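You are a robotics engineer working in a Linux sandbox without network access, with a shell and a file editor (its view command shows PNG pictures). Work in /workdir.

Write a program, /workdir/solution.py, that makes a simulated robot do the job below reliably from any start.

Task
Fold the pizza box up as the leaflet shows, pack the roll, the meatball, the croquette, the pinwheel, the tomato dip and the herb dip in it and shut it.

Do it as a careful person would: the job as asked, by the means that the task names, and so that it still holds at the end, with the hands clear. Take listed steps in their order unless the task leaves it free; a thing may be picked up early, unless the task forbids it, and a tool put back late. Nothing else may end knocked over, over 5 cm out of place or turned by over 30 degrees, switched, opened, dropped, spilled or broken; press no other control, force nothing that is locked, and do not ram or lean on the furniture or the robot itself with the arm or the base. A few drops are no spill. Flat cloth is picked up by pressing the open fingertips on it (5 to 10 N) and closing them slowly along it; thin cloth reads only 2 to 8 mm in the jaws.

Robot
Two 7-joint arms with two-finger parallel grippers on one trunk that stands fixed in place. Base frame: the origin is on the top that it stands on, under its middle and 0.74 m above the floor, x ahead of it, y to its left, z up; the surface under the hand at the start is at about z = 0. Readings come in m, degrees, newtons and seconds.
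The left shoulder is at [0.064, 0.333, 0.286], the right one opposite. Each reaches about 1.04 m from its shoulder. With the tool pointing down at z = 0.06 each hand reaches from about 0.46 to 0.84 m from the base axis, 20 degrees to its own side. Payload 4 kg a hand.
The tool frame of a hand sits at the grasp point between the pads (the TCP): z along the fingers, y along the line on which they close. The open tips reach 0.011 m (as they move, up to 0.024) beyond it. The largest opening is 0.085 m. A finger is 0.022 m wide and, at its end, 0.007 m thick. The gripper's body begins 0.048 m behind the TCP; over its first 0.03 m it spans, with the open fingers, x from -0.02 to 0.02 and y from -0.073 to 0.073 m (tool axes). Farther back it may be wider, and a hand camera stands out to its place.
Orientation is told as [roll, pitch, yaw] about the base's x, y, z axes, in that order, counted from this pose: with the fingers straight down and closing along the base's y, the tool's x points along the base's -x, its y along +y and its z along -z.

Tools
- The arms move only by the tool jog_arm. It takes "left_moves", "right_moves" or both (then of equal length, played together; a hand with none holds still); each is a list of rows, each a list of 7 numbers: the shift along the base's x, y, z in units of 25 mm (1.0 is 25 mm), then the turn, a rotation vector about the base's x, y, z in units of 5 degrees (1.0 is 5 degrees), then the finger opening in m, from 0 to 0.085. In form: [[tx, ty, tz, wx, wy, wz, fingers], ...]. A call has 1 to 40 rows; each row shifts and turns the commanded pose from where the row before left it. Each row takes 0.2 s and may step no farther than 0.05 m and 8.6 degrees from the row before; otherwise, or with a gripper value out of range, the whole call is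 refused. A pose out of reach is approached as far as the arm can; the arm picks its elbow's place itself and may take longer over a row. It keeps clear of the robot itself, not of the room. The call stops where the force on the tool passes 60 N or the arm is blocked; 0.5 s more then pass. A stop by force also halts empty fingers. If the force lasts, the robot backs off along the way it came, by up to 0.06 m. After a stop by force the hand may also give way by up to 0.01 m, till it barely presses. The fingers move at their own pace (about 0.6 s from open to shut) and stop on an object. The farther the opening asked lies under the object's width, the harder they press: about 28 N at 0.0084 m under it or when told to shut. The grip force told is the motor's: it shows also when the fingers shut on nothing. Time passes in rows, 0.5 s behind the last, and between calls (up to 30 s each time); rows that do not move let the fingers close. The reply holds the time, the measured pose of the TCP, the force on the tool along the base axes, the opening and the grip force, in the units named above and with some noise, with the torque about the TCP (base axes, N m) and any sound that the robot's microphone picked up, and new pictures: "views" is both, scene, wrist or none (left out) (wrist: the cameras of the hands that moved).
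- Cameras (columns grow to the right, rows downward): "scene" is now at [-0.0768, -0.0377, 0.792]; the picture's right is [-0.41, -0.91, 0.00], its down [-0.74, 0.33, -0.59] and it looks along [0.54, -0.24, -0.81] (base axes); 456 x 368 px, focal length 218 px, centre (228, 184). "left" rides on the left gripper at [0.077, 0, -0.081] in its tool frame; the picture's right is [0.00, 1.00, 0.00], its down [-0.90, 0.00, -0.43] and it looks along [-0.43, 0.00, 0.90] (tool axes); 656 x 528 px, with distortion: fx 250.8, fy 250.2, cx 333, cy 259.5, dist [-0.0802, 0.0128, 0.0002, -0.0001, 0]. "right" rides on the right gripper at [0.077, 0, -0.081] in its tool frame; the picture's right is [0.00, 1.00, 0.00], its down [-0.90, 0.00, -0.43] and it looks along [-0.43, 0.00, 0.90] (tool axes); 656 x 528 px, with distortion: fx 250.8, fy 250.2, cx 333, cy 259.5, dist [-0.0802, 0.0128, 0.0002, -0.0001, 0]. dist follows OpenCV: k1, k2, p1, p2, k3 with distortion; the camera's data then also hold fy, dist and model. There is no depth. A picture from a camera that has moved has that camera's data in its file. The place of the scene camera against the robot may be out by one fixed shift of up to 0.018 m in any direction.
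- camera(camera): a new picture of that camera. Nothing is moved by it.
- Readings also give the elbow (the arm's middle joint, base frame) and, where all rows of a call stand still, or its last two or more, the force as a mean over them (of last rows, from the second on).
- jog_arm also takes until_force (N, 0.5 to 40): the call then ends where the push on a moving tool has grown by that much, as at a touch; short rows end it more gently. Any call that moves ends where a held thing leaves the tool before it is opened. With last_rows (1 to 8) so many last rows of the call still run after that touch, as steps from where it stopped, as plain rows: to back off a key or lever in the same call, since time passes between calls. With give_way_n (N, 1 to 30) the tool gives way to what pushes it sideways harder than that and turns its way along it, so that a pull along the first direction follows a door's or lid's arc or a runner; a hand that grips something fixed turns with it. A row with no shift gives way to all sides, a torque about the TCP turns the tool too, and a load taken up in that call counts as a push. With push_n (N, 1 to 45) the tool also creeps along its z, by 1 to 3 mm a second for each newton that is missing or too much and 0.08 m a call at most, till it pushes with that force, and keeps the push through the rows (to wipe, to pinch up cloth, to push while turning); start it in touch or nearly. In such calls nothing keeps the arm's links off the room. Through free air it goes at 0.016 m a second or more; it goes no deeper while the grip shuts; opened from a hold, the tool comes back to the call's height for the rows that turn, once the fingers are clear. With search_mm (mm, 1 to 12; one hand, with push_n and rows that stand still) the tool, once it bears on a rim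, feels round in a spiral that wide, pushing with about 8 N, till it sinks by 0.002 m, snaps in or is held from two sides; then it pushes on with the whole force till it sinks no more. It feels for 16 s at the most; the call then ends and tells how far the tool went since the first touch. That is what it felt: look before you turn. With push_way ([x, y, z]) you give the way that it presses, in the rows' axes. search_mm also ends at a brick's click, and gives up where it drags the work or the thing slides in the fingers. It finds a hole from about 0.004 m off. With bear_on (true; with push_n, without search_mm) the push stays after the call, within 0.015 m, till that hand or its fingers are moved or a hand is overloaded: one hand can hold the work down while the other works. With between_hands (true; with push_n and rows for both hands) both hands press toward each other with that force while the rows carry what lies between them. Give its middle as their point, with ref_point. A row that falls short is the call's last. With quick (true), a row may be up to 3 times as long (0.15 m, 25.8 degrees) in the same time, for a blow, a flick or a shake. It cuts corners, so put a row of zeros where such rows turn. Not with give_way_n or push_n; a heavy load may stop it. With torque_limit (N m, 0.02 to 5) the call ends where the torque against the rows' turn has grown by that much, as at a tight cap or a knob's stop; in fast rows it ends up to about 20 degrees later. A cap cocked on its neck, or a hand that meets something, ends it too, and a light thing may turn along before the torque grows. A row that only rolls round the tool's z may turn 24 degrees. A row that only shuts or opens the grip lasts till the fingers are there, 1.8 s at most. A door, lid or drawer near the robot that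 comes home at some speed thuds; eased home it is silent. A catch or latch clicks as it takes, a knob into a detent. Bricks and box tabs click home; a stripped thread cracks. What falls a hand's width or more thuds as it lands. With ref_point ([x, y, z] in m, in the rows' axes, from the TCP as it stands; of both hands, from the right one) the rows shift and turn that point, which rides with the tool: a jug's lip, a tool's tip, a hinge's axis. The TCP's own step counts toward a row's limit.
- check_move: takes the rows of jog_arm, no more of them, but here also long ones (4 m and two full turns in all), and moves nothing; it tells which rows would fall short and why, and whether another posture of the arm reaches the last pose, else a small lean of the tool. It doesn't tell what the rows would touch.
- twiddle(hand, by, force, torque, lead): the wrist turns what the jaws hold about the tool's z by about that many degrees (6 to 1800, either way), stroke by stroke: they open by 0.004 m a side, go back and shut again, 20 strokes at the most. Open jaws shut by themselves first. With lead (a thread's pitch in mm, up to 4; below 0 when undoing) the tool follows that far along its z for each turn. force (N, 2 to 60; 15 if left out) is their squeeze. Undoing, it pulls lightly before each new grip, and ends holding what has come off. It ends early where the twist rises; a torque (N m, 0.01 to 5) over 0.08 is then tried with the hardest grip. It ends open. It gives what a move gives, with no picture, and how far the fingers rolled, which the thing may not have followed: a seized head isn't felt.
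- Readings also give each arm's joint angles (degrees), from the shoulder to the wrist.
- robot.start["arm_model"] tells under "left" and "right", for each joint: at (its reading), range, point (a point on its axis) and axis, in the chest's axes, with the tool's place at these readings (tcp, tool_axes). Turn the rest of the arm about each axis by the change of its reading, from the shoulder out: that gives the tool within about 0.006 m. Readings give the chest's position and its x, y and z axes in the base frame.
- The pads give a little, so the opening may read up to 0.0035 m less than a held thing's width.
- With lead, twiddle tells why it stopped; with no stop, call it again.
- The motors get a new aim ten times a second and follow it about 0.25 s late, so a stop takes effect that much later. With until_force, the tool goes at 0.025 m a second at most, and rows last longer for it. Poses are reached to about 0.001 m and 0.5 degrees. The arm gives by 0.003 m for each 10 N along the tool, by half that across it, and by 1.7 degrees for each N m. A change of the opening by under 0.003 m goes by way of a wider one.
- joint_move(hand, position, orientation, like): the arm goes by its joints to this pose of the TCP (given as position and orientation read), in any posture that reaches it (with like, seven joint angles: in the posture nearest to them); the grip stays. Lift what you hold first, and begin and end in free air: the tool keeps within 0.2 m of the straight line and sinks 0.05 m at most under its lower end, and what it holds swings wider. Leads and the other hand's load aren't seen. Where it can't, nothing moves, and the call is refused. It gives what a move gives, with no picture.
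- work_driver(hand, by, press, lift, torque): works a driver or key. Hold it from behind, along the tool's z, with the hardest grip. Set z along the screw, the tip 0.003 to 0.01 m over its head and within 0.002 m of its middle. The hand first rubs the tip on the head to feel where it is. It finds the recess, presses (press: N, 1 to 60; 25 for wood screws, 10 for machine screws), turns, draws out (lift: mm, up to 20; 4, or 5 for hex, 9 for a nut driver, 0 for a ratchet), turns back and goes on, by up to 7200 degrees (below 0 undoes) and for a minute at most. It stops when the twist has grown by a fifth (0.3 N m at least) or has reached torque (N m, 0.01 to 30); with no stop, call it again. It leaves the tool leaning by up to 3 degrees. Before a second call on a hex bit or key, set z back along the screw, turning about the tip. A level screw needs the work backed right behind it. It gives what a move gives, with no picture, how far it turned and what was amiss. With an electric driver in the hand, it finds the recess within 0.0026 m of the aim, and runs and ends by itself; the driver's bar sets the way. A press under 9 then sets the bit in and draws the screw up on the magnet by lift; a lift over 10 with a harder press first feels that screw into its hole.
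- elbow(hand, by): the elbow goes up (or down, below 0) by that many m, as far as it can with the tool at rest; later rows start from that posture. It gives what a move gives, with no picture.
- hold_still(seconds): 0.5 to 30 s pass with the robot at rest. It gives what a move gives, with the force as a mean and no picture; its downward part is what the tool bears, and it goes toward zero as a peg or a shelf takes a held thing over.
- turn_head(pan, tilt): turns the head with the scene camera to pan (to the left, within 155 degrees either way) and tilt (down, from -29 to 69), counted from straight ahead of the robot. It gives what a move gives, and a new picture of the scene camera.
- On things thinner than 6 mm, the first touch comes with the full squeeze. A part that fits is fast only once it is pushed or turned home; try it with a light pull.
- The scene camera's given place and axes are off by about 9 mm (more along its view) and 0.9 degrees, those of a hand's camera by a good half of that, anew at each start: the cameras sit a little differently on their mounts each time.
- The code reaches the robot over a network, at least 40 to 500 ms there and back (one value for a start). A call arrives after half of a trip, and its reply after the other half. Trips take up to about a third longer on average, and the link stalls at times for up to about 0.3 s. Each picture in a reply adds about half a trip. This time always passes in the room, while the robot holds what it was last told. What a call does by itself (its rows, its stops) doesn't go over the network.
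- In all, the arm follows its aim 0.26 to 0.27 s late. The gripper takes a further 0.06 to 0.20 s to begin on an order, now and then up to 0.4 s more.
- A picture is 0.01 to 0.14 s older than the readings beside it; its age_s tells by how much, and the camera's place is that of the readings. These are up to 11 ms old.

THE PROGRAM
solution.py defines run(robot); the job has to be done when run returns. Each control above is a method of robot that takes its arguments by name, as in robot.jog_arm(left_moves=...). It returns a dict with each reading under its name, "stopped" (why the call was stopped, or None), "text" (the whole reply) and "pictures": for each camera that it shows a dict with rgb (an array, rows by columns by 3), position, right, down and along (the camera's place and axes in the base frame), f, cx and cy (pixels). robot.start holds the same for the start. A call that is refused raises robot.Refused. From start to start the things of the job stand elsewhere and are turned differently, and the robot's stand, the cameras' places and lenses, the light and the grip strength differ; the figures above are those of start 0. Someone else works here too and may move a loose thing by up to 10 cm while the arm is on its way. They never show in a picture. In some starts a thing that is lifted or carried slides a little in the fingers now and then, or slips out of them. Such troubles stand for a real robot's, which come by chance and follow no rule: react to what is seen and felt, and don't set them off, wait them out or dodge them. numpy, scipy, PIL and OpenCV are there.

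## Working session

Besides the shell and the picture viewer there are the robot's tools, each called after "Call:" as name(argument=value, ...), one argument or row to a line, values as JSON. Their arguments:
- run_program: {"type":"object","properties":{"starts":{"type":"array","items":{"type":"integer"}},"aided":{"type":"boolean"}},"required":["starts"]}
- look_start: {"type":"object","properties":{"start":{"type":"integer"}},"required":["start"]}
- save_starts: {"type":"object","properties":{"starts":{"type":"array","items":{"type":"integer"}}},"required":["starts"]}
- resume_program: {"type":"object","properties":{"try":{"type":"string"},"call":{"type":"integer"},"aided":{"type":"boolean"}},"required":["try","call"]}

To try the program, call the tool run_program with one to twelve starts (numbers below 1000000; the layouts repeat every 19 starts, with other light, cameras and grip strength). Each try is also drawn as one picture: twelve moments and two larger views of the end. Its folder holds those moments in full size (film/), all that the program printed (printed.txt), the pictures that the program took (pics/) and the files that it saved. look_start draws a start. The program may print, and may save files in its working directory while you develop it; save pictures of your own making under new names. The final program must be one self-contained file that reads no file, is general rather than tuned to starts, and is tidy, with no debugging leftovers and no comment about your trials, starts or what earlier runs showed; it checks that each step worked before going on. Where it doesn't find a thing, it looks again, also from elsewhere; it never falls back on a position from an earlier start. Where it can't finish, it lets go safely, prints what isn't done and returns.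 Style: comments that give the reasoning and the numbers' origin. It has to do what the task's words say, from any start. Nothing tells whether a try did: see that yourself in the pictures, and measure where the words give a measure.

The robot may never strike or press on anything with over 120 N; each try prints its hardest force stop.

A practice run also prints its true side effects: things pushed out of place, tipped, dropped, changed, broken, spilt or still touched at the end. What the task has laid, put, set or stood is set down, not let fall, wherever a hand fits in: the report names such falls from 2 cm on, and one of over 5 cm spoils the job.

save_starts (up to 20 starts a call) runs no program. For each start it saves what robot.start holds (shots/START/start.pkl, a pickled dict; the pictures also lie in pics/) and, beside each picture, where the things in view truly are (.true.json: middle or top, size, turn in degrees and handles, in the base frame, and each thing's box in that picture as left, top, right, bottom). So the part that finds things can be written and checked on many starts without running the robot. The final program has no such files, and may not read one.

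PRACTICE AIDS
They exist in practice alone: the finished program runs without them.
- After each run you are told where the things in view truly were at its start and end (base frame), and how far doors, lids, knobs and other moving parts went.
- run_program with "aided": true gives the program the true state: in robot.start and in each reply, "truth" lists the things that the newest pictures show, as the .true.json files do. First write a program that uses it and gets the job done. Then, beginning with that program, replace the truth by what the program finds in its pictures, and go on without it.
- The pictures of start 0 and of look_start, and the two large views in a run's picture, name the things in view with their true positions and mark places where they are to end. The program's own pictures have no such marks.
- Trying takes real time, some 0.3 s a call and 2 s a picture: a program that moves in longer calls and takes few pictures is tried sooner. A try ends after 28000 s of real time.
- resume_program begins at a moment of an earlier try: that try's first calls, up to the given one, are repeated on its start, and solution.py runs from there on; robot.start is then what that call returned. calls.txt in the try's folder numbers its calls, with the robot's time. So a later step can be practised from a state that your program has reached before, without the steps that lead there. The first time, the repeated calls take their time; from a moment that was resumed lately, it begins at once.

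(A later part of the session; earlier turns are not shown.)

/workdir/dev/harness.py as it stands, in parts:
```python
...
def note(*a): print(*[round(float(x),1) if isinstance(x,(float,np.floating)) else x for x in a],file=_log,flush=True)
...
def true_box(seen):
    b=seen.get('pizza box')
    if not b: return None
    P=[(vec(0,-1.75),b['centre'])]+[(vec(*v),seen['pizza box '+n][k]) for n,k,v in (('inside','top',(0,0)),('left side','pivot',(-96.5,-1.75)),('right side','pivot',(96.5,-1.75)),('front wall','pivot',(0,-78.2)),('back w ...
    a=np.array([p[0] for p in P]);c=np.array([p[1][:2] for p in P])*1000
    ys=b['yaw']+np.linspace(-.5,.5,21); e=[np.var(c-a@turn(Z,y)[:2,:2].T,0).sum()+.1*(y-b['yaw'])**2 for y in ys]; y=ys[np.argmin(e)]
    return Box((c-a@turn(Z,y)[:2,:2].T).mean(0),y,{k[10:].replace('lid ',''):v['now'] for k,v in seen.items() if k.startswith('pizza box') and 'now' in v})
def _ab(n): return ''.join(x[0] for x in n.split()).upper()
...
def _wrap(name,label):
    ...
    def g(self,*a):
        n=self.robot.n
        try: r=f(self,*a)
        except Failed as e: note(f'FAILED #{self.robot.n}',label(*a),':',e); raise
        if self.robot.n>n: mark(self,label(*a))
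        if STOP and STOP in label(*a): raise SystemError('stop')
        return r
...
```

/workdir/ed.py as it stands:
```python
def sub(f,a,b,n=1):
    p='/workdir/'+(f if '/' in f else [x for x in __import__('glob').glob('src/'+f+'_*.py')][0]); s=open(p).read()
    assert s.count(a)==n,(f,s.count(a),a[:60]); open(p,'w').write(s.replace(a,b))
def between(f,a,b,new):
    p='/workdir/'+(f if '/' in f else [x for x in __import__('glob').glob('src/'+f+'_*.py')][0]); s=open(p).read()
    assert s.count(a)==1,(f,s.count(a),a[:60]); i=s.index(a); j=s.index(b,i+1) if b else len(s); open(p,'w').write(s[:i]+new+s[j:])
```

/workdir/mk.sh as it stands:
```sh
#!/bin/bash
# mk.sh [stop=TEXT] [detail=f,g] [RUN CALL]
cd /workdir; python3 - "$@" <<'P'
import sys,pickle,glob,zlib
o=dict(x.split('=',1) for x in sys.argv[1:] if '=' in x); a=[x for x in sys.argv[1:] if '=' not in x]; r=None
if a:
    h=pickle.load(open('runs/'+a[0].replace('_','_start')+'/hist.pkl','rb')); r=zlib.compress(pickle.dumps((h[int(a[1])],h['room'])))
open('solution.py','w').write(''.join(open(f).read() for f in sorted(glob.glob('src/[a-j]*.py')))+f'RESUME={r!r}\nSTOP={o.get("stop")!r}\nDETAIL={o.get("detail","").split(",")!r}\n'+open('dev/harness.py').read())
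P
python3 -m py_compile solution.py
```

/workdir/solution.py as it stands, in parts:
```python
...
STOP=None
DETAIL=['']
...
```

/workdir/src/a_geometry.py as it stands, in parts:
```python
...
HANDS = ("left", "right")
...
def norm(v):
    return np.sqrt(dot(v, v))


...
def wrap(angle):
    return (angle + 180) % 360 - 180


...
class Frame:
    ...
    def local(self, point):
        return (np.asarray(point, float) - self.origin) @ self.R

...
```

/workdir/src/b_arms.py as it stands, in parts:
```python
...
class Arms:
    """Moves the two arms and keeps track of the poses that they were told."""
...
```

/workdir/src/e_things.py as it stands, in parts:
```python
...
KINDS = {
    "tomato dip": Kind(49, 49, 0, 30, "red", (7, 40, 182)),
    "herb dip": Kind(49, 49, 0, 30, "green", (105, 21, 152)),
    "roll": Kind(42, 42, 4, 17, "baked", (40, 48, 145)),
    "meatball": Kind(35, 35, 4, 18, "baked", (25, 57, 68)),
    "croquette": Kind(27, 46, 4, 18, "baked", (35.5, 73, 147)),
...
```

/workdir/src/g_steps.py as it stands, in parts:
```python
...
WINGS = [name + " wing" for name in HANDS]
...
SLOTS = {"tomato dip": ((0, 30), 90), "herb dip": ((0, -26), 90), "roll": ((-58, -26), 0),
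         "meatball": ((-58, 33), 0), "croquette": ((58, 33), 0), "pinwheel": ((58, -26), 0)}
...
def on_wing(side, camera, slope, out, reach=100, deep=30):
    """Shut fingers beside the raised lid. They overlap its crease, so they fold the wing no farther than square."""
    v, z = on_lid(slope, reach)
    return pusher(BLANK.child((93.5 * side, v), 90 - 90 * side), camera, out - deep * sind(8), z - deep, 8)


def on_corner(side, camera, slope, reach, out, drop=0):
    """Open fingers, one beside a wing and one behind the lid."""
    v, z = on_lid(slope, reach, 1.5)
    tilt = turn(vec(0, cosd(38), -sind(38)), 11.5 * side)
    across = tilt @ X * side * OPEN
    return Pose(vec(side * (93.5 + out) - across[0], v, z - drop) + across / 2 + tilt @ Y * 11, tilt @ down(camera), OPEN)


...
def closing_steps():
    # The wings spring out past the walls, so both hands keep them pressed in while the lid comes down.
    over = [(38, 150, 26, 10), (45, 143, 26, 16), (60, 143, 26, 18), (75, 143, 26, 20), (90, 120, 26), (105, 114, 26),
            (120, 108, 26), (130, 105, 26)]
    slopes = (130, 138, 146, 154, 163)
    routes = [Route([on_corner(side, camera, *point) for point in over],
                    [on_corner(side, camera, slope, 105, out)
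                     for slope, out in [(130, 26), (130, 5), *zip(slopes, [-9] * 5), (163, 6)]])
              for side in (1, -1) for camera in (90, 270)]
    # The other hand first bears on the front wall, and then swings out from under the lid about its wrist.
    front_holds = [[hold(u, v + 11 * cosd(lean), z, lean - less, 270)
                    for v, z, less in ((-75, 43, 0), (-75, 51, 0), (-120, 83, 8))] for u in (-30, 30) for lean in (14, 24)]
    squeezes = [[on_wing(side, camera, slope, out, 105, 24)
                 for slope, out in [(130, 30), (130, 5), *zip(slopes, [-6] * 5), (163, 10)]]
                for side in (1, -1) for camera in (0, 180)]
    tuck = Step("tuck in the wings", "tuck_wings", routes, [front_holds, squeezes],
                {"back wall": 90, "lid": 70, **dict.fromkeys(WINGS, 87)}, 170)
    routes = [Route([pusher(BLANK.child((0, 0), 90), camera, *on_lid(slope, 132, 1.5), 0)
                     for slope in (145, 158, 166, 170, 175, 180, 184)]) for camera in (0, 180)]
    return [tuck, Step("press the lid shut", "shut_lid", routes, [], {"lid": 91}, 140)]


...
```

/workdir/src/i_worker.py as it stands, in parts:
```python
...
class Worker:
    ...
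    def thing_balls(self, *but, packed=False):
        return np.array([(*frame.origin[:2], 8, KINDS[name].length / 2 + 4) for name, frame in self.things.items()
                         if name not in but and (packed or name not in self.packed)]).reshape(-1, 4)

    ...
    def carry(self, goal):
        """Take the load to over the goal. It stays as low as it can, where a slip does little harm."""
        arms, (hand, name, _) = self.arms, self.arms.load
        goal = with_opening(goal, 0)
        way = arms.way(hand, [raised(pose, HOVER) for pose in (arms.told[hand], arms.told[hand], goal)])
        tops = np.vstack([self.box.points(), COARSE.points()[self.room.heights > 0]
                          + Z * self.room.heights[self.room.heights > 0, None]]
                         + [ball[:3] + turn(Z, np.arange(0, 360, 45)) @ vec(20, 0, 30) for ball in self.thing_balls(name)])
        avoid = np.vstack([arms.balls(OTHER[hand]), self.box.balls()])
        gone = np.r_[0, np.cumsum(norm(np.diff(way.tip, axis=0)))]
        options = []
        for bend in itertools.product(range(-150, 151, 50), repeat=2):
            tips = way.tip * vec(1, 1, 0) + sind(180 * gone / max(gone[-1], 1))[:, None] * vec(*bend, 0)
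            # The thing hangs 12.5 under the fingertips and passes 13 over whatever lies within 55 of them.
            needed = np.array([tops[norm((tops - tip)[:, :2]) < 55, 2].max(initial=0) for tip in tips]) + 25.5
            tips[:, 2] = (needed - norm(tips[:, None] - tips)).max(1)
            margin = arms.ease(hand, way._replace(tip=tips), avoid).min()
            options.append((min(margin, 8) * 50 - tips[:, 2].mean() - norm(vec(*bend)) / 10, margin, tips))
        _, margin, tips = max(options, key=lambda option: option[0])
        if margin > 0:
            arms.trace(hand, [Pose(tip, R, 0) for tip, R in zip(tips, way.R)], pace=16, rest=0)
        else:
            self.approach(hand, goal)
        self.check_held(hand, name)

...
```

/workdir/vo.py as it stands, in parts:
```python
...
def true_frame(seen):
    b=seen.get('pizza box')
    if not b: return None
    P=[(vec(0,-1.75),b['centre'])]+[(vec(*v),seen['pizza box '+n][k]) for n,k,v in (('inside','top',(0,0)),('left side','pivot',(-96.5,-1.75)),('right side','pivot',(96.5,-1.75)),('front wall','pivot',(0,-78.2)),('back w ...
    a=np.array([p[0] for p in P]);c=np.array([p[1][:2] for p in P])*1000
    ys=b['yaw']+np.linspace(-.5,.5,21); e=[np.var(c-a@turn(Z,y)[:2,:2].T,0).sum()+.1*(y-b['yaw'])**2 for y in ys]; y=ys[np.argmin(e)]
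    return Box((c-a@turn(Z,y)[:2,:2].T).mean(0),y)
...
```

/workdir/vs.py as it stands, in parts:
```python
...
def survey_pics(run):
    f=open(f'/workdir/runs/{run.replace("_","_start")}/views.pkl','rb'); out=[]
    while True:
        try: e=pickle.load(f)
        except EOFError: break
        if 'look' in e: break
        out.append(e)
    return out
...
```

```bash
cd /workdir; ./lg -s 062 | grep -v "^END\|^DONE" | cut -c1-130; n=$(grep "== fold in the wings" runs/062_start20/log.txt | awk '{print $NF}'); ./lc 062_20 $n 745 | cut -c1-110
```

```text
## 062_start12: 31 marks; == press the lid shut at call 820
FAILED #750 tuck in the wings : the box is not where it was
## 062_start19: 28 marks; == pack the croquette at call 789
FAILED #416 roll the front wall over and lock it : the inner wall did not come up against the front wall
FAILED #808 pack the pinwheel : something is in the way of the pinwheel
FAILED #835 pack the pinwheel : something is in the way of the pinwheel
FAILED #861 pack the pinwheel : something is in the way of the pinwheel
FAILED #886 pack the pinwheel : something is in the way of the pinwheel
EXC Failed('something is in the way of the pinwheel') ['work:2127', 'g:2236', 'do:2137', 'pack:2003', 'set_down:1773']
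## 062_start20: 26 marks; == pack the meatball at call 690
FAILED #704 pack the croquette : something is in the way of the croquette
FAILED #729 pack the croquette : something is in the way of the croquette
FAILED #754 pack the croquette : something is in the way of the croquette
FAILED #779 pack the croquette : something is in the way of the croquette
EXC Failed('something is in the way of the croquette') ['work:2127', 'g:2236', 'do:2137', 'pack:2003', 'set_down:1773']
## 062_start30: 29 marks; == tuck in the wings at call 950
FAILED #441 roll the front wall over and lock it : the inner wall did not come up against the front wall
FAILED #674 fold the flap : the flap rests at only 69 degrees
FAILED #742 pack the tomato dip : a move was stopped: stopped in row 8 (right hand): the held thing left the tool; the commanded p
FAILED #802 pack the roll : something is in the way of the roll
FAILED #916 tuck in the wings : the box is not where it was
FAILED #961 press the lid shut : the lid is blocked
FAILED #975 press the lid shut : the lid is blocked
FAILED #989 press the lid shut : the lid is blocked
FAILED #1003 press the lid shut : the lid is blocked
EXC Failed('the lid is blocked') ['work:2127', 'g:2236', 'do:2137', 'shut_lid:2030']
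## 062_start33: 30 marks; == press the lid shut at call 775
## 062_start34: 30 marks; == press the lid shut at call 774
FAILED #618 pack the tomato dip : the tomato dip is not between the fingers
FAILED #624 pack the tomato dip : the tomato dip is out of this hand's reach
## 062_start37: 27 marks; == pack the pinwheel at call 711
FAILED #746 tuck in the wings : the box is not where it was
FAILED #757 moved : a move was stopped: stopped in row 2 (left hand): the force on the tool passed its limit at 65 N (the readings
FAILED #767 moved : a move was stopped: stopped in row 2 (left hand): the force on the tool passed its limit at 66 N (the readings
FAILED #777 moved : a move was stopped: stopped in row 2 (left hand): the force on the tool passed its limit at 64 N (the readings
EXC Failed('a move was stopped: stopped in row 2 (left hand): the force on the tool passed its limit at 64 N (the readings are fro
## 062_start8: 31 marks; == press the lid shut at call 826
L#621 (341,-69,130.6) met96/96/96/96 err[-0.8 2.5] -0.0 LW=43(45) RW=47(46)
== fold in the wings at call 621
T#626 tom(380,150)e1.4
L#633 (343,-67,130.5) met98/98 err[0.1 -0.5] -0.2
!#636 lower l[0.3 29.9 16.] w48.2 F[0.6 -0.1 0.4] stopped in row 10 (left hand): the force on the tool changed
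== pack the tomato dip at call 638
T#644 her(-129,-120)e1.0
-#647 pick_up r[266.2 393.6 13.1] w47.1 F[-0.5 -0.3 2.6] 
L#654 (343,-66,130.4) met96/97 err[0.2 -1.] -0.3
!#657 lower r[-0.2 -25.7 16.] w47.1 F[-0.3 -1.2 0.8] stopped in row 9 (right hand): the force on the tool chan
== pack the herb dip at call 659
T#661 rol(337,-581)e1.2
L#669 (344,-67,130.5) met95/95 err[-0.5 -0.8] -0.2
!#672 lower r[-58. -26.1 11.7] w41.7 F[0.2 -0.3 -0.6] stopped in row 10 (right hand): the force on the tool ch
== pack the roll at call 674
T#677 mea(268,-601)e0.6
L#685 (343,-66,130.5) met97/97 err[0.2 -1.] -0.3
!#688 lower r[-58. 32.7 11.7] w34.2 F[0.5 -0.2 -0.3] stopped in row 10 (right hand): the force on the tool cha
== pack the meatball at call 690
T#694 cro(359,-658)e0.7y1
L#702 (343,-66,130.6) met95/94 err[-0.1 -0.9] -0.1
!#704 lower r[57.6 33.5 36.3] w26.6 F[-0.1 -0.2 -0.1] stopped in row 9 (right hand): the force on the tool cha
FAILED #704 pack the croquette : something is in the way of the croquette
!#709 lower r[-459.1 372.8 7.5] w26.6 F[-0.4 -0.5 0.8] stopped in row 14 (right hand): the force on the tool c
L#714 (343,-66,130.4) met96/97 err[0.4 -1.1] -0.2 LW=32
T#716 cro(359,-658)e0.7y0
PLAN 0s (343,-66,130) 4
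T#719 cro(360,-658)e0.7y0
L#727 (344,-67,130.7) met95/94 err[-0.3 -1.] 0.0
!#729 lower r[58.5 32.5 36.] w26.9 F[-0.5 0. -0.4] stopped in row 9 (right hand): the force on the tool change
FAILED #729 pack the croquette : something is in the way of the croquette
!#734 lower r[-459.3 373.4 6.9] w26.9 F[-0. -0.5 0.1] stopped in row 14 (right hand): the force on the tool ch
L#739 (343,-66,130.5) met96/97 err[0.3 -1.] -0.1 L=3 LW=25
T#741 cro(360,-660)e0.7y0
PLAN 0s (343,-66,130) 4
T#744 cro(361,-660)e0.7y0
```

```bash
cd /workdir && cat > t26.py <<'E'
# true places of things in the box at each look
exec(open('vo.py').read())
for run in sys.argv[1:]:
    f=open(f'runs/{run.replace("_","_start")}/views.pkl','rb'); seen={}; last={}; out=[]
    while True:
        try: e=pickle.load(f)
        except EOFError: break
        if 'look' not in e: seen.update({t['name']:t for t in e['truth'] or []}); continue
        T=true_frame(seen)
        for n in KINDS:
            if n in seen and T:
                p=T.local(np.array(seen[n]['centre'])*1000)
                if abs(p[0])<100 and abs(p[1])<80 and p[2]<25 and (n not in last or norm(p-last[n])>3):
                    last[n]=p; d=p[:2]-SLOTS[n][0]; out.append(f"{e['look']}{n[:3]}({d[0]:.0f},{d[1]:.0f})")
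        seen={}
    print(run,*out)
E
python3 t26.py 062_{8,12,19,20,30,33,34,37} 060_{3,6,9,10,13,16}; ./lc 062_19 690 806 | grep -v "^L\|^T" | cut -c1-90
```

```text
062_8 702tom(-1,0) 717her(-1,-2) 732rol(4,0) 752mea(4,-5) 768cro(-0,1) 779pin(-1,-1)
062_12 639tom(1,0) 657her(1,0) 674rol(2,-1) 692mea(2,-0) 710cro(3,-1) 721pin(2,-0) 750tom(3,3) 750cro(6,4) 750pin(7,3) 802pin(8,-1)
062_19 729tom(0,-1) 747her(-0,1) 765rol(-1,1) 784mea(1,0) 806tom(26,-4) 806her(38,-21) 806cro(14,4) 819tom(26,15) 833tom(26,12) 846tom(12,25)
062_20 654tom(0,-0) 669her(-0,-0) 685rol(-1,0) 702tom(12,1) 702mea(1,-1)
062_30 781tom(-0,0) 800tom(-19,-6) 800her(-26,-20) 812tom(12,1) 812her(-17,-17) 825tom(8,8) 825her(-20,-20) 840tom(-1,7) 840rol(4,2) 857mea(-1,-0) 872cro(-4,0) 886pin(9,0) 942tom(2,9)
062_33 663tom(0,0) 663her(-0,1) 681rol(1,1) 699mea(1,0) 717cro(-0,-0) 729pin(2,-1)
062_34 654tom(1,1) 669her(-0,0) 685rol(-1,0) 701mea(0,-1) 717cro(-1,-1) 728pin(-1,-0)
062_37 633tom(-0,2) 650her(-1,1) 668rol(-1,-0) 689mea(-1,-0) 706tom(5,-1) 706cro(1,-0) 720pin(1,-0) 746cro(3,3)
060_3 641tom(0,0) 658her(1,-0) 673rol(0,1) 689mea(-1,0) 705cro(0,-0) 718pin(-2,-1)
060_6 657tom(0,0) 673her(1,2) 688rol(0,0) 704mea(0,1) 720cro(-2,-0) 731pin(1,2)
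060_9 726tom(0,-1) 743her(-0,1) 760rol(-0,0) 779mea(-6,-0) 798cro(0,1) 810pin(-1,-0)
060_10 694tom(1,0) 709her(0,-1) 725rol(-1,-0) 743mea(-3,-1) 762cro(-6,-2) 775pin(-1,-2)
060_13 665tom(0,-0) 683her(1,1) 698rol(-1,1) 714mea(-0,1) 730cro(-2,-0) 741pin(-1,-1)
060_16 678tom(0,-0) 697her(-1,1) 716rol(-1,-0) 735mea(-1,-1) 753cro(-2,1) 764pin(-0,0)
== moved at call 697
!#711 lower l[-0.6 30. 15.4] w47.7 F[0.3 -1.1 0.2] stopped in row 12 (left hand): the forc
== pack the tomato dip at call 713
!#732 lower r[-0.3 -26.6 15.3] w48.1 F[-0.7 -0.9 0.6] stopped in row 11 (right hand): the 
== pack the herb dip at call 734
!#750 lower r[-58.3 -25.7 11.2] w41.6 F[-0.2 -0. 0.6] stopped in row 10 (right hand): the 
== pack the roll at call 752
!#768 lower r[-56.2 32.2 17.4] w33.4 F[0.1 -0.9 1.2] stopped in row 9 (right hand): the fo
== pack the meatball at call 770
!#787 lower r[58.9 32.8 12.3] w26.8 F[-0.2 1.5 -0.1] stopped in row 11 (right hand): the f
== pack the croquette at call 789
```

```bash
cd /workdir && ./lc 062_37 718 758 all | grep -v JM | cut -c1-130; echo; ./lc 062_12 722 760 all | grep -v JM | cut -c1-130
```

```text
L#720 (336,-188,-10.6) met96/97 err[-0.5 0.1] 0.1
.#721 bear_on r[28.8 -65.4 50.9] F[-0. 0.1 -0.2] 
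.#722 press r[29.5 -65.7 47.3] F[-0.2 -1.2 10.6] 
.#723 press r[29.5 -65.6 47.1] F[0.2 -0.6 15.8] 
.#724 approach l[-189. 88.1 220.6] w85.3 F[-0.2 0.1 -0.2] H16 
L#728 (335,-189,-10.6) met86/86 err[-0.7 -0.8] 0.1
.#729 tuck_wings l[-79.1 234.2 95.7] w85.3 F[-0.6 0.6 0.6] H15 
.#730 tuck_wings l[-78.6 33.7 132.2] w85.3 F[-0.2 1. 0.8] H16 
-#731 tuck_wings l[-78.7 15.4 115.9] w85.3 F[-0.7 1.4 1.6] H16 
.#732 tuck_wings r[30.3 -110.1 85.6] F[0.5 -0.2 1.] 
L#738 (336,-189,-10.5) met92/93 err[-0. -0.7] 0.2 BW=91(91) L=38(39)
.#739 tuck_wings r[130.9 6.8 96.1] F[0.6 -0.4 0.8] 
-#740 tuck_wings l[-56.6 -19.9 68.6] w85.3 F[1.7 0.2 3.4] r[110.9 -26. 47.3] F[-0.6 -0.2 0.3] 
.#741 rise r[111. -26.1 47.2] F[-0.2 0.6 0.9] 
.#742 rise r[111.4 -26.7 170.5] F[0.5 0.9 0.5] 
.#743 rise l[-58.9 -19. 170.] w85.3 F[-0.6 0.1 -0.4] 
L#746 (326,-206,5.2) met48/55/57/33/30/80/98/98/85 err[-0.3 -0.5] -0.1 BW=82(83) L=56(55) LW=28(29) RW=60(83)
FAILED #746 tuck in the wings : the box is not where it was
L#749 (326,-206,5.2) met97/98 err[-0.3 -0.5] -0.1 RW=61(83)
PLAN 7s (326,-206,5) 0 | (386,-206,77) 2
.#751 approach l[-50.3 12.5 169.7] F[-0.7 0.2 0.5] 
L#755 (326,-205,5.2) met70/89 err[0.1 0.5] -0.1 L=61(64) RW=61(86)
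-#756 bear_on l[-0.1 23.1 41.5] F[-6.9 10.9 53.6] 
!#757 press l[-0.1 23.8 42.8] F[-1.1 1.2 1.9] stopped in row 2 (left hand): the force on the tool passed its limit at 65 N (the re
FAILED #757 moved : a move was stopped: stopped in row 2 (left hand): the force on the tool passed its limit at 65 N (the readings
.#758 rise l[0.2 23. 73.] F[-0.3 -1. 0.1] 

.#722 bear_on l[-29.4 -64.4 48.8] F[0.2 0.5 -0.7] 
.#723 press l[-29.4 -64.5 45.5] F[0.2 1.6 7.1] 
.#724 press l[-29.4 -64.5 45.3] F[0.7 2.2 12.6] 
.#725 press l[-29.3 -64.5 45.3] F[0.3 1.8 14.7] 
.#726 approach H14 r[-202.3 -128.1 329.9] w85.0 F[-0.4 -0.7 -0.3] 
L#732 (420,143,70.7) met94/95 err[1.2 0.5] 0.2 F=86(97)
.#733 tuck_wings H14 r[-79.8 234.2 95.5] w85.0 F[-0. -1.4 0.5] 
.#734 tuck_wings H14 r[-79.1 34.1 132.5] w85.0 F[0.6 0.8 0.] 
.#735 tuck_wings H15 r[-78.7 15.9 116.9] w85.0 F[-0.1 0.5 0.2] 
.#736 tuck_wings l[-31.2 -109.4 83.9] F[-0.5 -0.5 -0.2] 
L#742 (422,141,70.8) met95/95 err[0.2 0.3] -0.1 BW=92(91) L=36(37) F=88(97)
.#743 tuck_wings l[131.1 6.6 96.4] F[0.6 -0.1 -0.3] 
-#744 tuck_wings l[110.5 -25.7 46.9] F[0.2 0.3 -0.2] r[-57.1 -18.7 69.3] w85.6 F[1.3 -0.8 3.5] 
.#745 rise l[109.3 -26.1 47.] F[0.2 -0.5 0.1] 
.#746 rise l[109.8 -27.4 170.3] F[0.1 0.3 -0.9] 
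.#747 rise r[-58.7 -18.5 169.9] w85.3 F[-1.5 0.4 -0.7] 
L#750 (435,130,90.0) met94/98/98/96 err[0.1 -0.1] -0.0 BW=70(70) L=47(48) F=97(97) LW=28(29) RW=47(53)
FAILED #750 tuck in the wings : the box is not where it was
L#753 (435,130,90.1) met96/96 err[0.1 -0.] 0.0 LW=5(29)
PLAN 7s (435,130,90) 0 | (395,170,84) 2
.#755 approach l[105.4 -48.1 169.9] w26.8 F[0.5 0.1 0.5] 
L#759 (435,131,90.1) met80/81 err[0.6 0.4] 0.2 BW=66(49) L=48(38)
-#760 move_box l[97.1 -45.7 20.2] w26.8 F[-0.7 0.2 2.] 
```

```bash
cd /workdir && for d in runs/0{59,60,62}_*; do echo -n "${d:5} "; python3 - $d <<'E'
import sys,re,numpy as np
L=open(sys.argv[1]+'/log.txt').read().split('\n')
k=[i for i,l in enumerate(L) if 'tuck_wings' in l and ' l[' in l and ' r[' in l]
if not k: print(); sys.exit()
k=k[0]; a=[l for l in L[:k] if l.startswith('L#')][-1]; b=[l for l in L[k:] if l.startswith('L#')][0]
p,q=[np.array(eval(re.search(r'\(.*?\)',x).group())) for x in (a,b)]; c,s=np.cos(np.radians(p[2])),np.sin(np.radians(p[2])); d=q-p
w=[l for l in L[:k] if l.startswith('L#') and 'LW=4' in l and 'RW=' in l]
print(f'({c*d[0]+s*d[1]:.0f},{-s*d[0]+c*d[1]:.0f},{d[2]:.1f})',re.search(r'err\[.*?\]',a).group(),re.search(r'[lr]\[[^]]*\] w8',L[k]).group()[:5],*re.findall(r' (?:L|LW|RW)=\S+',b),re.findall(r' L=\S+',a))
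E
done | sed 's/  */ /g'; cat >> dev/harness.py <<'E'
_both=Arms.trace_both
def trace_both(self,routes,*a,**k):
    if sys._getframe(1).f_code.co_name not in DETAIL: return _both(self,routes,*a,**k)
    for i in range(len(routes['left'])):
        _both(self,{h:[r[i]] for h,r in routes.items()},*a,**k); s=self.robot; s.seen={}
        for c in HANDS+('scene',): s.camera(camera=c)
        T=true_box(s.seen); B=s.job.box
        if T: note('  ',B.local(T.origin)[:2],wrap(T.yaw-B.yaw),*[f'{_ab(n)}={T.folds[n]:.0f}' for n in ['back wall','lid']+WINGS])
Arms.trace_both=trace_both
E
./mk.sh 'stop=tuck' detail=tuck_wings 062_37 711
```

```text
059_start1 
059_start18 (1,-6,-4.3) err[-0.4 0.3] l[ 57 L=70(70) LW=86(87) RW=81(86) [' L=39(38)']
059_start2 (-3,-5,1.0) err[-0.7 -0.2] r[-59 L=69(71) LW=87(87) RW=73(87) [' L=39(39)']
059_start4 (1,-6,-2.9) err[ 0.3 -0.2] l[ 58 L=70(70) LW=88(86) RW=82(87) [' L=38(38)']
059_start5 (-1,-6,1.2) err[-1.2 1.2] r[-57 L=69(70) LW=81(87) RW=85(87) [' L=37(38)']
059_start7 (0,-11,0.4) err[-0.8 0.3] r[-59 L=69(71) LW=91(87) RW=89(87) [' L=38(38)']
060_start10 (-3,-7,1.0) err[-0.7 0. ] r[-58 L=70(70) LW=81(87) RW=79(87) [' L=38(39)']
060_start12 
060_start13 (3,-5,-8.7) err[-0.8 -0.7] l[ 59 L=70(70) LW=88(86) RW=80(86) [' L=38(39)']
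060_start15 
060_start16 (-2,-10,0.7) err[-1. 0.4] r[-59 L=70(71) LW=81(87) RW=87(87) [' L=38(38)']
060_start3 (-1,-7,-0.5) err[-0.1 -0. ] l[ 59 L=69(72) LW=88(87) RW=81(87) [' L=38(39)']
060_start6 (1,-7,-0.6) err[-0.6 1. ] l[ 58 L=70(70) LW=88(87) RW=81(87) [' L=37(38)']
060_start9 (-2,-8,0.9) err[-0.7 0. ] r[-59 L=70(70) LW=81(87) RW=59(86) [' L=39(39)']
062_start12 (-6,-16,19.2) err[0.2 0.3] r[-57 L=47(48) LW=28(29) RW=47(53) [' L=36(37)']
062_start19 
062_start20 
062_start30 (6,-10,-13.8) err[ 0.3 -0. ] l[ 57 L=58(58) LW=85(85) RW=28(27) [' L=39(38)']
062_start33 (3,-8,-1.8) err[-0.4 0.4] l[ 59 L=70(70) LW=86(86) RW=82(86) [' L=38(38)']
062_start34 (0,-8,-1.8) err[-0.7 -0.2] l[ 58 L=70(70) LW=87(87) RW=80(87) [' L=39(39)']
062_start37 (-7,-19,15.7) err[-0. -0.7] l[-56 L=56(55) LW=28(29) RW=60(83) [' L=38(39)']
062_start8 (3,-9,-1.7) err[ 0.3 -0.3] l[ 58 L=69(70) LW=96(87) RW=87(87) [' L=38(39)']
```

Call:
resume_program(
  try="062_start37",
  call=711,
  aided=true,
)

```text
start 37: the program ran to its end; ended at 1586 s after 106 calls; force stops 0; side effects: none; picture: runs/063_start37/film.png
truly, at the start (base frame, m): pizza box middle [0.215, -0.147, 0.002], turned -71.0 degrees; roll middle [0.181, 0.205, 0.019], turned -102.0 degrees; pizza box inside top [0.217, -0.146, 0.003], turned -71.0 degrees; meatball middle [0.252, 0.197, 0.019], turned -102.0 degrees; croquette middle [0.19, 0.285, 0.017], turned -102.0 degrees; pinwheel middle [0.261, 0.276, 0.014], turned -102.0 degrees; tomato dip middle [0.295, -0.363, 0.015], turned 159.0 degrees; herb dip middle [0.192, -0.42, 0.015], turned 108.0 degrees; pizza box leaflet middle [0.467, 0.262, 0.133], turned -80.0 degrees; pizza box left lid wing middle [0.361, 0.017, 0.002],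 turned to 0.0 degrees (shut 90.0, open 0.0); pizza box lid flap middle [0.476, -0.057, 0.002], turned to 0.0 degrees (shut 90.0, open 0.0); pizza box right lid wing middle [0.431, -0.186, 0.002], turned to 0.0 degrees (shut 90.0, open 0.0); pizza box right back ear middle [0.344, -0.225, 0.002], turned to 0.0 degrees (shut 90.0, open 0.0); pizza box lid middle [0.393, -0.085, 0.002], turned to 0.0 degrees (shut 90.0, open 0.0); pizza box left back ear middle [0.268, -0.005, 0.002], turned to 0.0 degrees (shut 90.0, open 0.0); pizza box right side middle [0.253, -0.257, 0.002], turned to 0.0 degrees (shut 90.0, open 0.0)
truly, at the end (base frame, m): pizza box middle [0.366, -0.217, 0.002], turned 16.0 degrees; roll middle [0.314, -0.255, 0.018], turned 168.0 degrees; pizza box inside top [0.365, -0.215, 0.003], turned 16.0 degrees; meatball middle [0.303, -0.203, 0.018], turned -154.0 degrees; croquette middle [0.416, -0.168, 0.016], turned -161.0 degrees; pinwheel middle [0.432, -0.223, 0.013], turned -178.0 degrees; tomato dip middle [0.365, -0.183, 0.018], turned -157.0 degrees; herb dip middle [0.373, -0.239, 0.018], turned -117.0 degrees; pizza box lid flap middle [0.345, -0.141, 0.172], turned to 97.5 degrees (shut 90.0, open 0.0); pizza box wall top middle [0.386, -0.288, 0.042], turned to 83.0 degrees (shut 90.0, open 0.0); pizza box lid middle [0.339, -0.122, 0.103], turned to 44.2 degrees (shut 90.0, open 0.0); pizza box inner wall middle [0.384, -0.284, 0.023], turned to 95.9 degrees (shut 90.0, open 0.0); pizza box front wall middle [0.386, -0.291, 0.022], turned to 89.3 degrees (shut 90.0, open 0.0); pizza box right lid wing middle [0.443, -0.099, 0.106], turned to 21.4 degrees (shut 90.0, open 0.0); pizza box right side middle [0.459, -0.191, 0.022],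 turned to 88.4 degrees (shut 90.0, open 0.0); pizza box left lid wing middle [0.238, -0.156, 0.106], turned to 20.3 degrees (shut 90.0, open 0.0)
truly, parts that move: pizza box left lid wing turns from 90 (shut) to 0 (open) degrees: 0 at the start, 0 to 63.5 on the way, 20.3 at the end; pizza box lid flap turns from 90 (shut) to 0 (open) degrees: 0 at the start, 0 to 172 on the way, 97.5 at the end; pizza box right lid wing turns from 90 (shut) to 0 (open) degrees: 0 at the start, 0 to 74.2 on the way, 21.4 at the end; pizza box right back ear turns from 90 (shut) to 0 (open) degrees: 0 at the start, -70.9 to 170.2 on the way, 90.1 at the end; pizza box lid turns from 90 (shut) to 0 (open) degrees: 0 at the start, -0.2 to 78.5 on the way, 44.2 at the end; pizza box left back ear turns from 90 (shut) to 0 (open) degrees: 0 at the start, -73.7 to 170.8 on the way, 90 at the end; pizza box right side turns from 90 (shut) to 0 (open) degrees: 0 at the start, 0 to 158.4 on the way, 88.4 at the end; pizza box back wall turns from 90 (shut) to 0 (open) degrees: -0 at the start, -0.4 to 92.1 on the way, 49.3 at the end
Trying again: the box is not where it was
Trying again: the box is not where it was
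Trying again: a move was stopped: stopped (left hand): the held thing left the tool; the commanded pose is now the measured one
```

```bash
cd /workdir && ./lc 063_37 0 999 all | grep -v JM | cut -c1-130 | head -60
```

```text
== survey at call 711
PLAN 0s (336,-188,-11) 2
.#712 rise l[58.4 -26. 170.1] w51.9 F[0.2 0.2 -0.4] 
.#716 approach r[119.2 121.8 220.] F[0.6 -0.3 0.2] 
L#720 (336,-188,-10.6) met92/97 err[-0.6 -0.1] 0.1 FW=89(89) WT=85(84) IW=94(95) BW=42 L=7 F=97 LS=89(90) LFE=89(90) LBE=92 LW=44(
.#721 bear_on r[29.5 -64.9 51.3] F[0.5 1. 0.1] 
.#722 press r[29.9 -64.8 47.3] F[-1. 1.2 11.7] 
.#723 press r[29.9 -64.7 47.2] F[-0.9 -1. 16.1] 
.#724 approach l[-189.4 88.5 220.4] w85.1 F[-0.4 -0.5 0.3] H17 
L#728 (335,-189,-10.6) met86/86 err[-0.7 -0.8] 0.1
.#729 tuck_wings l[-79.5 234.2 96.1] w85.1 F[-0.8 -0.1 0.1] H16 
.#730 tuck_wings l[-79.5 234.2 96.2] w85.1 F[-0.1 -0.3 0.1] H15 
 WT=84 IW=95 FW=89 LW=44 F=98 RS=90 L=8 LS=90
.#733 tuck_wings l[-79.3 215.1 102.6] w85.1 F[0.2 -0.6 -1.2] H16 
 
.#736 tuck_wings l[-79.1 178.6 131.3] w85.1 F[-0.2 -0.4 -0.1] H17 
 
.#739 tuck_wings l[-78.8 135. 149.] w85.1 F[0.2 0.2 0.6] H15 
 L=12 LBE=90
.#742 tuck_wings l[-79.1 88.2 154.] w85.1 F[-0.3 0.6 0.4] H16 
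 L=15 LFE=90
.#745 tuck_wings l[-79. 53.3 144.7] w85.1 F[0.3 1.3 -1.] H14 
 L=17
.#748 tuck_wings l[-79.9 28.8 129.2] w85.1 F[0.5 0.4 0.9] H16 
 L=29
.#751 tuck_wings l[-78.9 14.8 116.2] w85.1 F[-0.8 1.2 0.7] H16 
 L=39
.#754 tuck_wings r[30.2 -110.4 86.1] F[-0.2 -0.1 0.2] 
L#760 (336,-189,-10.5) met92/93 err[0.2 -0.7] 0.3 BW=91(91) L=39(39)
.#761 tuck_wings r[131.2 7.4 96.7] F[-0.5 -0.6 -0.4] 
.#762 tuck_wings l[-79.5 14.9 116.2] w85.1 F[-0.9 1.1 0.5] r[131.3 7.3 96.5] F[0.6 -0.3 0.3] 
 [-0.1 0.7] -0.3 BW=91 L=39 LW=44 RW=43
-#766 tuck_wings l[-60.7 14. 116.6] w85.1 F[-3.8 1.5 2.4] r[108.1 6.8 95.9] F[3.5 -0.9 -2.5] 
 [-2.8 -11.7] 9.5 BW=91 L=33 LW=46 RW=74
.#770 tuck_wings l[-43.7 14.6 115.3] w85.1 F[-0.9 -0.9 0.5] r[94.8 7.3 96.8] F[1.4 -0.6 0.2] 
 [-19.3 -27.7] 14.8 BW=89 L=31 LW=44 RW=58
.#774 tuck_wings l[-44.4 4.9 106.3] w85.1 F[-0.8 0.6 1.3] r[94.9 -3.4 86.] F[0.8 0.2 -1.1] 
 [-23. -30.6] 15.0 BW=91 L=36 LW=44 RW=54
-#778 tuck_wings l[-44.2 -5.5 96.6] w85.6 F[-1.6 1.3 4.3] r[95.4 -12.4 74.3] F[2.6 0.1 -2.1] 
 [-24.7 -32.3] 15.3 BW=91 L=45 LW=44 RW=52
-#782 tuck_wings l[-46.4 -14.4 86.8] w86.8 F[-2.9 0.3 6.4] r[98. -19.1 63.5] F[4.9 1.2 0.6] 
 [-26.2 -36.7] 15.8 BW=91 L=52 LW=44 RW=44
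-#786 tuck_wings l[-47.6 -22.3 75.6] w85.9 F[-5.6 2.4 13.2] r[102.1 -24.8 49.3] F[11.1 0.6 -0.5] 
 [-28.5 -39.2] 15.3 BW=92 L=61 LW=26 RW=26
-#790 tuck_wings l[-57.5 -19. 68.4] w84.9 F[2. 2.1 3.7] r[110.6 -25.9 46.8] F[0.6 -0.2 0.8] 
 [-29.1 -39.3] 15.3 BW=92 L=63 LW=23 RW=23
.#794 rise r[110.6 -25.9 46.9] F[0.3 0.2 0.7] 
.#795 rise r[111.3 -25.7 170.3] F[0.2 0.1 -0.7] 
.#796 rise l[-59.2 -20. 169.9] w84.9 F[0.1 0.2 0.2] 
L#799 (298,-224,-175.2) met16/63/58/47/41/38/31/47/62 err[-0.4 12.3] 179.9 BW=64(70) L=116(43) LW=45(33) RW=86(34)
FAILED #799 tuck in the wings : the box is not where it was
L#802 (298,-223,-175.2) met61/62/63/38/29/59/68 err[-0.3 13.3] 179.9 BW=62(70) L=119(43) LW=42(33) RW=86(34)
PLAN 7s (298,-223,-175) 0 | (298,-203,167) 2
.#804 approach l[21.3 -27.8 169.9] w28.1 F[0.1 0.4 0.7] 
L#808 (374,-217,17.7) met18/36/46/25/11/27/45 err[0.5 -0.3] -0.2 BW=65(88) L=122(78) LW=43(6) RW=86(6)
FAILED #808 moved : the box is not where it was
L#811 (374,-217,17.9) met65/45/58/24/20/71/67 err[0.3 -0.4] 0.1 BW=87(88) L=80(78) LW=5(6) RW=80(6)
PLAN 7s (374,-217,18) 0 | (394,-237,72) 2
.#812 approach l[10.2 -48.7 75.5] F[0.5 0.3 1.9] 
FAILED #813 moved : a move was stopped: stopped (left hand): the held thing left the tool; 
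```

```bash
cd /workdir && cat > e1.py <<'E'
from ed import *
sub('g','''    """Open fingers, one beside a wing and one behind the lid."""''','''    """Open fingers, one behind the lid and one beside a wing.

    That one reaches 28 past the lid. It meets the wing's edge, since on its slanting face it would wedge the box away.
    """''')
sub('g','11.5 * side)','19 * side)')
sub('g','[(130, 26), (130, 5), *zip(slopes, [-9] * 5), (163, 6)]','[(130, 28), (130, 12), *zip(slopes, [-6] * 5), (163, 6)]')
sub('g','''    over = [(38, 150, 26, 10), (45, 143, 26, 16), (60, 143, 26, 18), (75, 143, 26, 20), (90, 120, 26), (105, 114, 26),
            (120, 108, 26), (130, 105, 26)]''','''    over = [(38, 150, 28, 10), (45, 143, 28, 16), (60, 143, 28, 18), (75, 143, 28, 20), (90, 120, 28), (105, 114, 28),
            (120, 108, 28), (130, 105, 28)]''')
sub('g','on_wing(side, camera, slope, out, 105, 24)','on_wing(side, camera, slope, out, 105, np.interp(slope, (130, 163), (32, 24)))')
sub('g','[(130, 30), (130, 5), *zip(slopes, [-6] * 5), (163, 10)]','[(130, 33), (130, 16), *zip(slopes, [-2] * 5), (163, 10)]')
sub('i','for ball in self.thing_balls(name)])','for ball in self.thing_balls(name, packed=True)])')
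sub('dev/harness.py',"if sys._getframe(1).f_code.co_name not in DETAIL: return _both","if sys._getframe(1).f_code.co_name+'2' not in DETAIL: return _both")
sub('dev/harness.py',"label(*a),':',e); raise\n","label(*a),':',e); raise (SystemError('stop') if STOP and STOP in label(*a) else e)\n")
E
python3 e1.py; ./mk.sh 'stop=shut' detail=tuck_wings2 062_37 711
```

```text
(no output)
```

Call:
resume_program(
  try="062_start37",
  call=711,
  aided=true,
)

```text
start 37: the program ran to its end; ended at 1588 s after 97 calls; force stops 0; side effects: none; picture: runs/064_start37/film.png
truly, at the start (base frame, m): pizza box middle [0.215, -0.147, 0.002], turned -71.0 degrees; roll middle [0.181, 0.205, 0.019], turned -102.0 degrees; pizza box inside top [0.217, -0.146, 0.003], turned -71.0 degrees; meatball middle [0.252, 0.197, 0.019], turned -102.0 degrees; croquette middle [0.19, 0.285, 0.017], turned -102.0 degrees; pinwheel middle [0.261, 0.276, 0.014], turned -102.0 degrees; tomato dip middle [0.295, -0.363, 0.015], turned 159.0 degrees; herb dip middle [0.192, -0.42, 0.015], turned 108.0 degrees; pizza box leaflet middle [0.467, 0.262, 0.133], turned -80.0 degrees; pizza box left lid wing middle [0.361, 0.017, 0.002], turned to 0.0 degrees (shut 90.0, open 0.0); pizza box lid flap middle [0.476, -0.057, 0.002], turned to 0.0 degrees (shut 90.0, open 0.0); pizza box right lid wing middle [0.431, -0.186, 0.002], turned to 0.0 degrees (shut 90.0, open 0.0); pizza box right back ear middle [0.344, -0.225, 0.002], turned to 0.0 degrees (shut 90.0, open 0.0); pizza box lid middle [0.393, -0.085, 0.002], turned to 0.0 degrees (shut 90.0, open 0.0); pizza box left back ear middle [0.268, -0.005, 0.002], turned to 0.0 degrees (shut 90.0, open 0.0);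 pizza box right side middle [0.253, -0.257, 0.002], turned to 0.0 degrees (shut 90.0, open 0.0)
truly, at the end (base frame, m): pizza box inside top [0.434, -0.234, 0.003], turned 62.0 degrees; pizza box wall top middle [0.501, -0.268, 0.042], turned to 83.9 degrees (shut 90.0, open 0.0); pizza box lid middle [0.432, -0.232, 0.038], turned to 92.2 degrees (shut 90.0, open 0.0); pizza box inner wall middle [0.498, -0.267, 0.023], turned to 95.0 degrees (shut 90.0, open 0.0); pizza box front wall middle [0.504, -0.27, 0.022], turned to 89.3 degrees (shut 90.0, open 0.0); pizza box lid flap middle [0.492, -0.264, 0.019], turned to 97.4 degrees (shut 90.0, open 0.0); pizza box left lid wing middle [0.391, -0.315, 0.023], turned to 87.2 degrees (shut 90.0, open 0.0); pizza box right lid wing middle [0.476, -0.151, 0.023], turned to 87.3 degrees (shut 90.0, open 0.0); pizza box left side middle [0.391, -0.32, 0.022], turned to 89.5 degrees (shut 90.0, open 0.0); pizza box right side middle [0.48, -0.149, 0.022], turned to 90.0 degrees (shut 90.0, open 0.0); pizza box back wall middle [0.368, -0.199, 0.022], turned to 90.6 degrees (shut 90.0, open 0.0); pizza box leaflet middle [0.468, 0.262, 0.133], turned -80.0 degrees; pin wheel middle [0.28, -0.51, 0.006], turned 145.0 degrees; pin wheel middle [0.19, -0.51, 0.006], turned 123.0 degrees; pin wheel middle [0.28, -0.6, 0.006], turned 134.0 degrees; baking tray middle [0.221, 0.241, 0.006], turned -7.0 degrees
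truly, parts that move: pizza box left lid wing turns from 90 (shut) to 0 (open) degrees: 0 at the start, 0 to 97.9 on the way, 87.2 at the end; pizza box lid flap turns from 90 (shut) to 0 (open) degrees: 0 at the start, 0 to 97.7 on the way, 97.4 at the end; pizza box right lid wing turns from 90 (shut) to 0 (open) degrees: 0 at the start, 0 to 101 on the way, 87.3 at the end; pizza box right back ear turns from 90 (shut) to 0 (open) degrees: 0 at the start, 0 to 90.1 on the way, 90.1 at the end; pizza box lid turns from 90 (shut) to 0 (open) degrees: 0 at the start, 0 to 92.2 on the way, 92.2 at the end; pizza box left back ear turns from 90 (shut) to 0 (open) degrees: 0 at the start, 0 to 90.1 on the way, 90.1 at the end; pizza box right side turns from 90 (shut) to 0 (open) degrees: 0 at the start, 0 to 90.2 on the way, 90 at the end; pizza box wall top turns from 90 (shut) to 0 (open) degrees: 83.9 at the start, 83.9 to 83.9 on the way, 83.9 at the end
```

```bash
cd /workdir && ./lc 064_37 729 999 all | grep -v JM | cut -c1-130 | head -60
```

```text
L#731 (420,-230,67.1) met93/93 err[-0.1 0.2] -0.1
.#732 bear_on r[-30.2 -64.1 48.8] F[0.3 0. 0.] 
.#733 press r[-30.1 -64.6 45.4] F[-1. 2.2 8.1] 
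.#734 press r[-30.1 -64.6 45.2] F[-0.7 1.3 12.6] 
.#735 press r[-30.1 -64.6 45.1] F[-0.7 0.3 15.3] 
.#736 approach l[95.4 48.9 169.6] w84.7 F[-0.2 -0.7 0.2] H14 
L#740 (420,-229,67.3) met94/95 err[0. 0.2] 0.2 F=93(98)
.#741 tuck_wings l[83.4 232. 91.5] w84.7 F[-0.2 -0.9 -0.2] H15 
-#742 tuck_wings l[82.7 29.7 128.2] w85.1 F[-0.8 0.4 1.8] H14 
.#743 tuck_wings l[82.7 11.8 111.9] w85.1 F[-0.6 0.9 0.6] H15 
.#744 tuck_wings r[-30.2 -109.3 84.1] F[-0.1 -0.5 0.1] 
L#750 (421,-230,66.8) met96/96 err[-0.9 0.1] -0.1 BW=90(91) L=38(38)
.#751 tuck_wings r[-133.2 7.1 88.] F[0.1 0.5 -0.5] 
.#752 tuck_wings l[82.1 11.5 111.9] w85.1 F[0.4 0.7 0.7] r[-133.3 7.2 88.1] F[-0.8 -0.4 0.1] 
 [0.4 -1.] -0.1 BW=91 L=38 LW=44 RW=43
-#756 tuck_wings l[69. 11.4 112.8] w85.5 F[4.1 0.3 1.8] r[-117.3 7. 87.9] F[-4.1 -0.1 -0.8] 
 [-8. -3.] -2.2 BW=91 L=36 LW=79 RW=43
-#760 tuck_wings l[54. 11.2 111.9] w86.3 F[7.9 2.1 2.] r[-101.1 7.2 87.6] F[-8. -0.7 0.1] 
 [-0. -3.7] -3.0 BW=91 L=37 LW=97 RW=91
-#764 tuck_wings l[52.8 -0.4 103.] w86.3 F[6.2 1. 2.5] r[-100.6 -2.9 79.3] F[-7.2 -0. -0.5] 
 [0.7 -8.1] -3.2 BW=91 L=43 LW=96 RW=95
!#768 tuck_wings l[54.3 -6.1 95.4] w85.4 F[3.1 -0.9 1.4] r[-101.5 -9.7 73.5] F[-3.8 -2. 1.8] stopped in row 4 (left hand): the hel
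-#769 tuck_wings l[52.6 -10.6 91.7] w85.7 F[5.4 0. 4.1] r[-100.3 -11.3 69.6] F[-6.8 0.4 -0.8] 
 [0.7 -11.8] -3.7 BW=91 L=50 LW=97 RW=94
-#773 tuck_wings l[51.5 -17.4 81.5] w85.7 F[5.3 1.7 5.1] r[-100. -18.4 57.9] F[-7.5 -0.6 -0.5] 
 [2.1 -12.9] -4.4 BW=91 L=57 LW=95 RW=98
-#777 tuck_wings l[50.4 -24.4 65.3] w86.0 F[4.8 0.2 3.8] r[-99. -23.2 45.6] F[-3.4 0.3 -2.6] 
 [2.4 -14.6] -5.1 BW=91 L=67 LW=98 RW=101
-#781 tuck_wings l[59.5 -23.4 63.] w85.2 F[-1.4 0.8 1.9] r[-110.3 -24.7 46.3] F[0.1 -0.7 -0.2] 
 [2.5 -13.9] -4.4 BW=91 L=68 LW=87 RW=87
.#785 rise r[-109.3 -24.4 46.5] F[0.1 0.3 -1.] 
.#786 rise r[-109.4 -23.5 170.] F[-0.1 0.2 -0.6] 
.#787 rise l[60.1 -23. 170.2] w84.8 F[0.2 1. 0.] 
L#790 (433,-234,62.7) met97/97/97/96 err[-1.3 1.2] 0.2 BW=91(91) L=68(69) F=87(98) LW=88(87) RW=82(87)
== tuck in the wings at call 790
L#795 (434,-234,62.4) met97/97 err[-0.5 0.5] -0.0 F=88(98)
.#796 shut_lid r[-0.1 -22. 118.7] F[0.9 -0.2 0.3] 
.#797 shut_lid r[0.4 -36.6 92.3] F[-0.4 -0.8 0.8] 
.#798 shut_lid r[0. -41.8 75.5] F[0.7 -0.2 0.6] 
.#799 shut_lid r[-0.1 -44. 66.6] F[-0.5 0.4 0.7] 
.#800 shut_lid r[-0. -45.5 55.] F[-0.7 -0.7 1.7] 
.#801 shut_lid r[0.2 -45.9 43.5] F[0.4 0.8 1.6] 
-#802 shut_lid r[-0. -45.8 37.1] F[-0.6 1.7 7.8] 
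.#803 shut_lid r[0.2 -45.7 74.9] F[1.1 -0.7 1.3] 
.#804 lower r[0.5 -46.2 44.1] F[0.3 0.6 0.1] 
.#805 rise r[-0.2 -45.6 140.6] F[-0.1 -0.6 -0.4] 
L#808 (434,-233,62.4) met98/98/98/98 err[0.1 0.7] -0.1 L=85(92) F=88(97)
== press the lid shut at call 808
EXC SystemError('stop') ['work:2130', 'g:2242']
END cpu 18 mem 220
```

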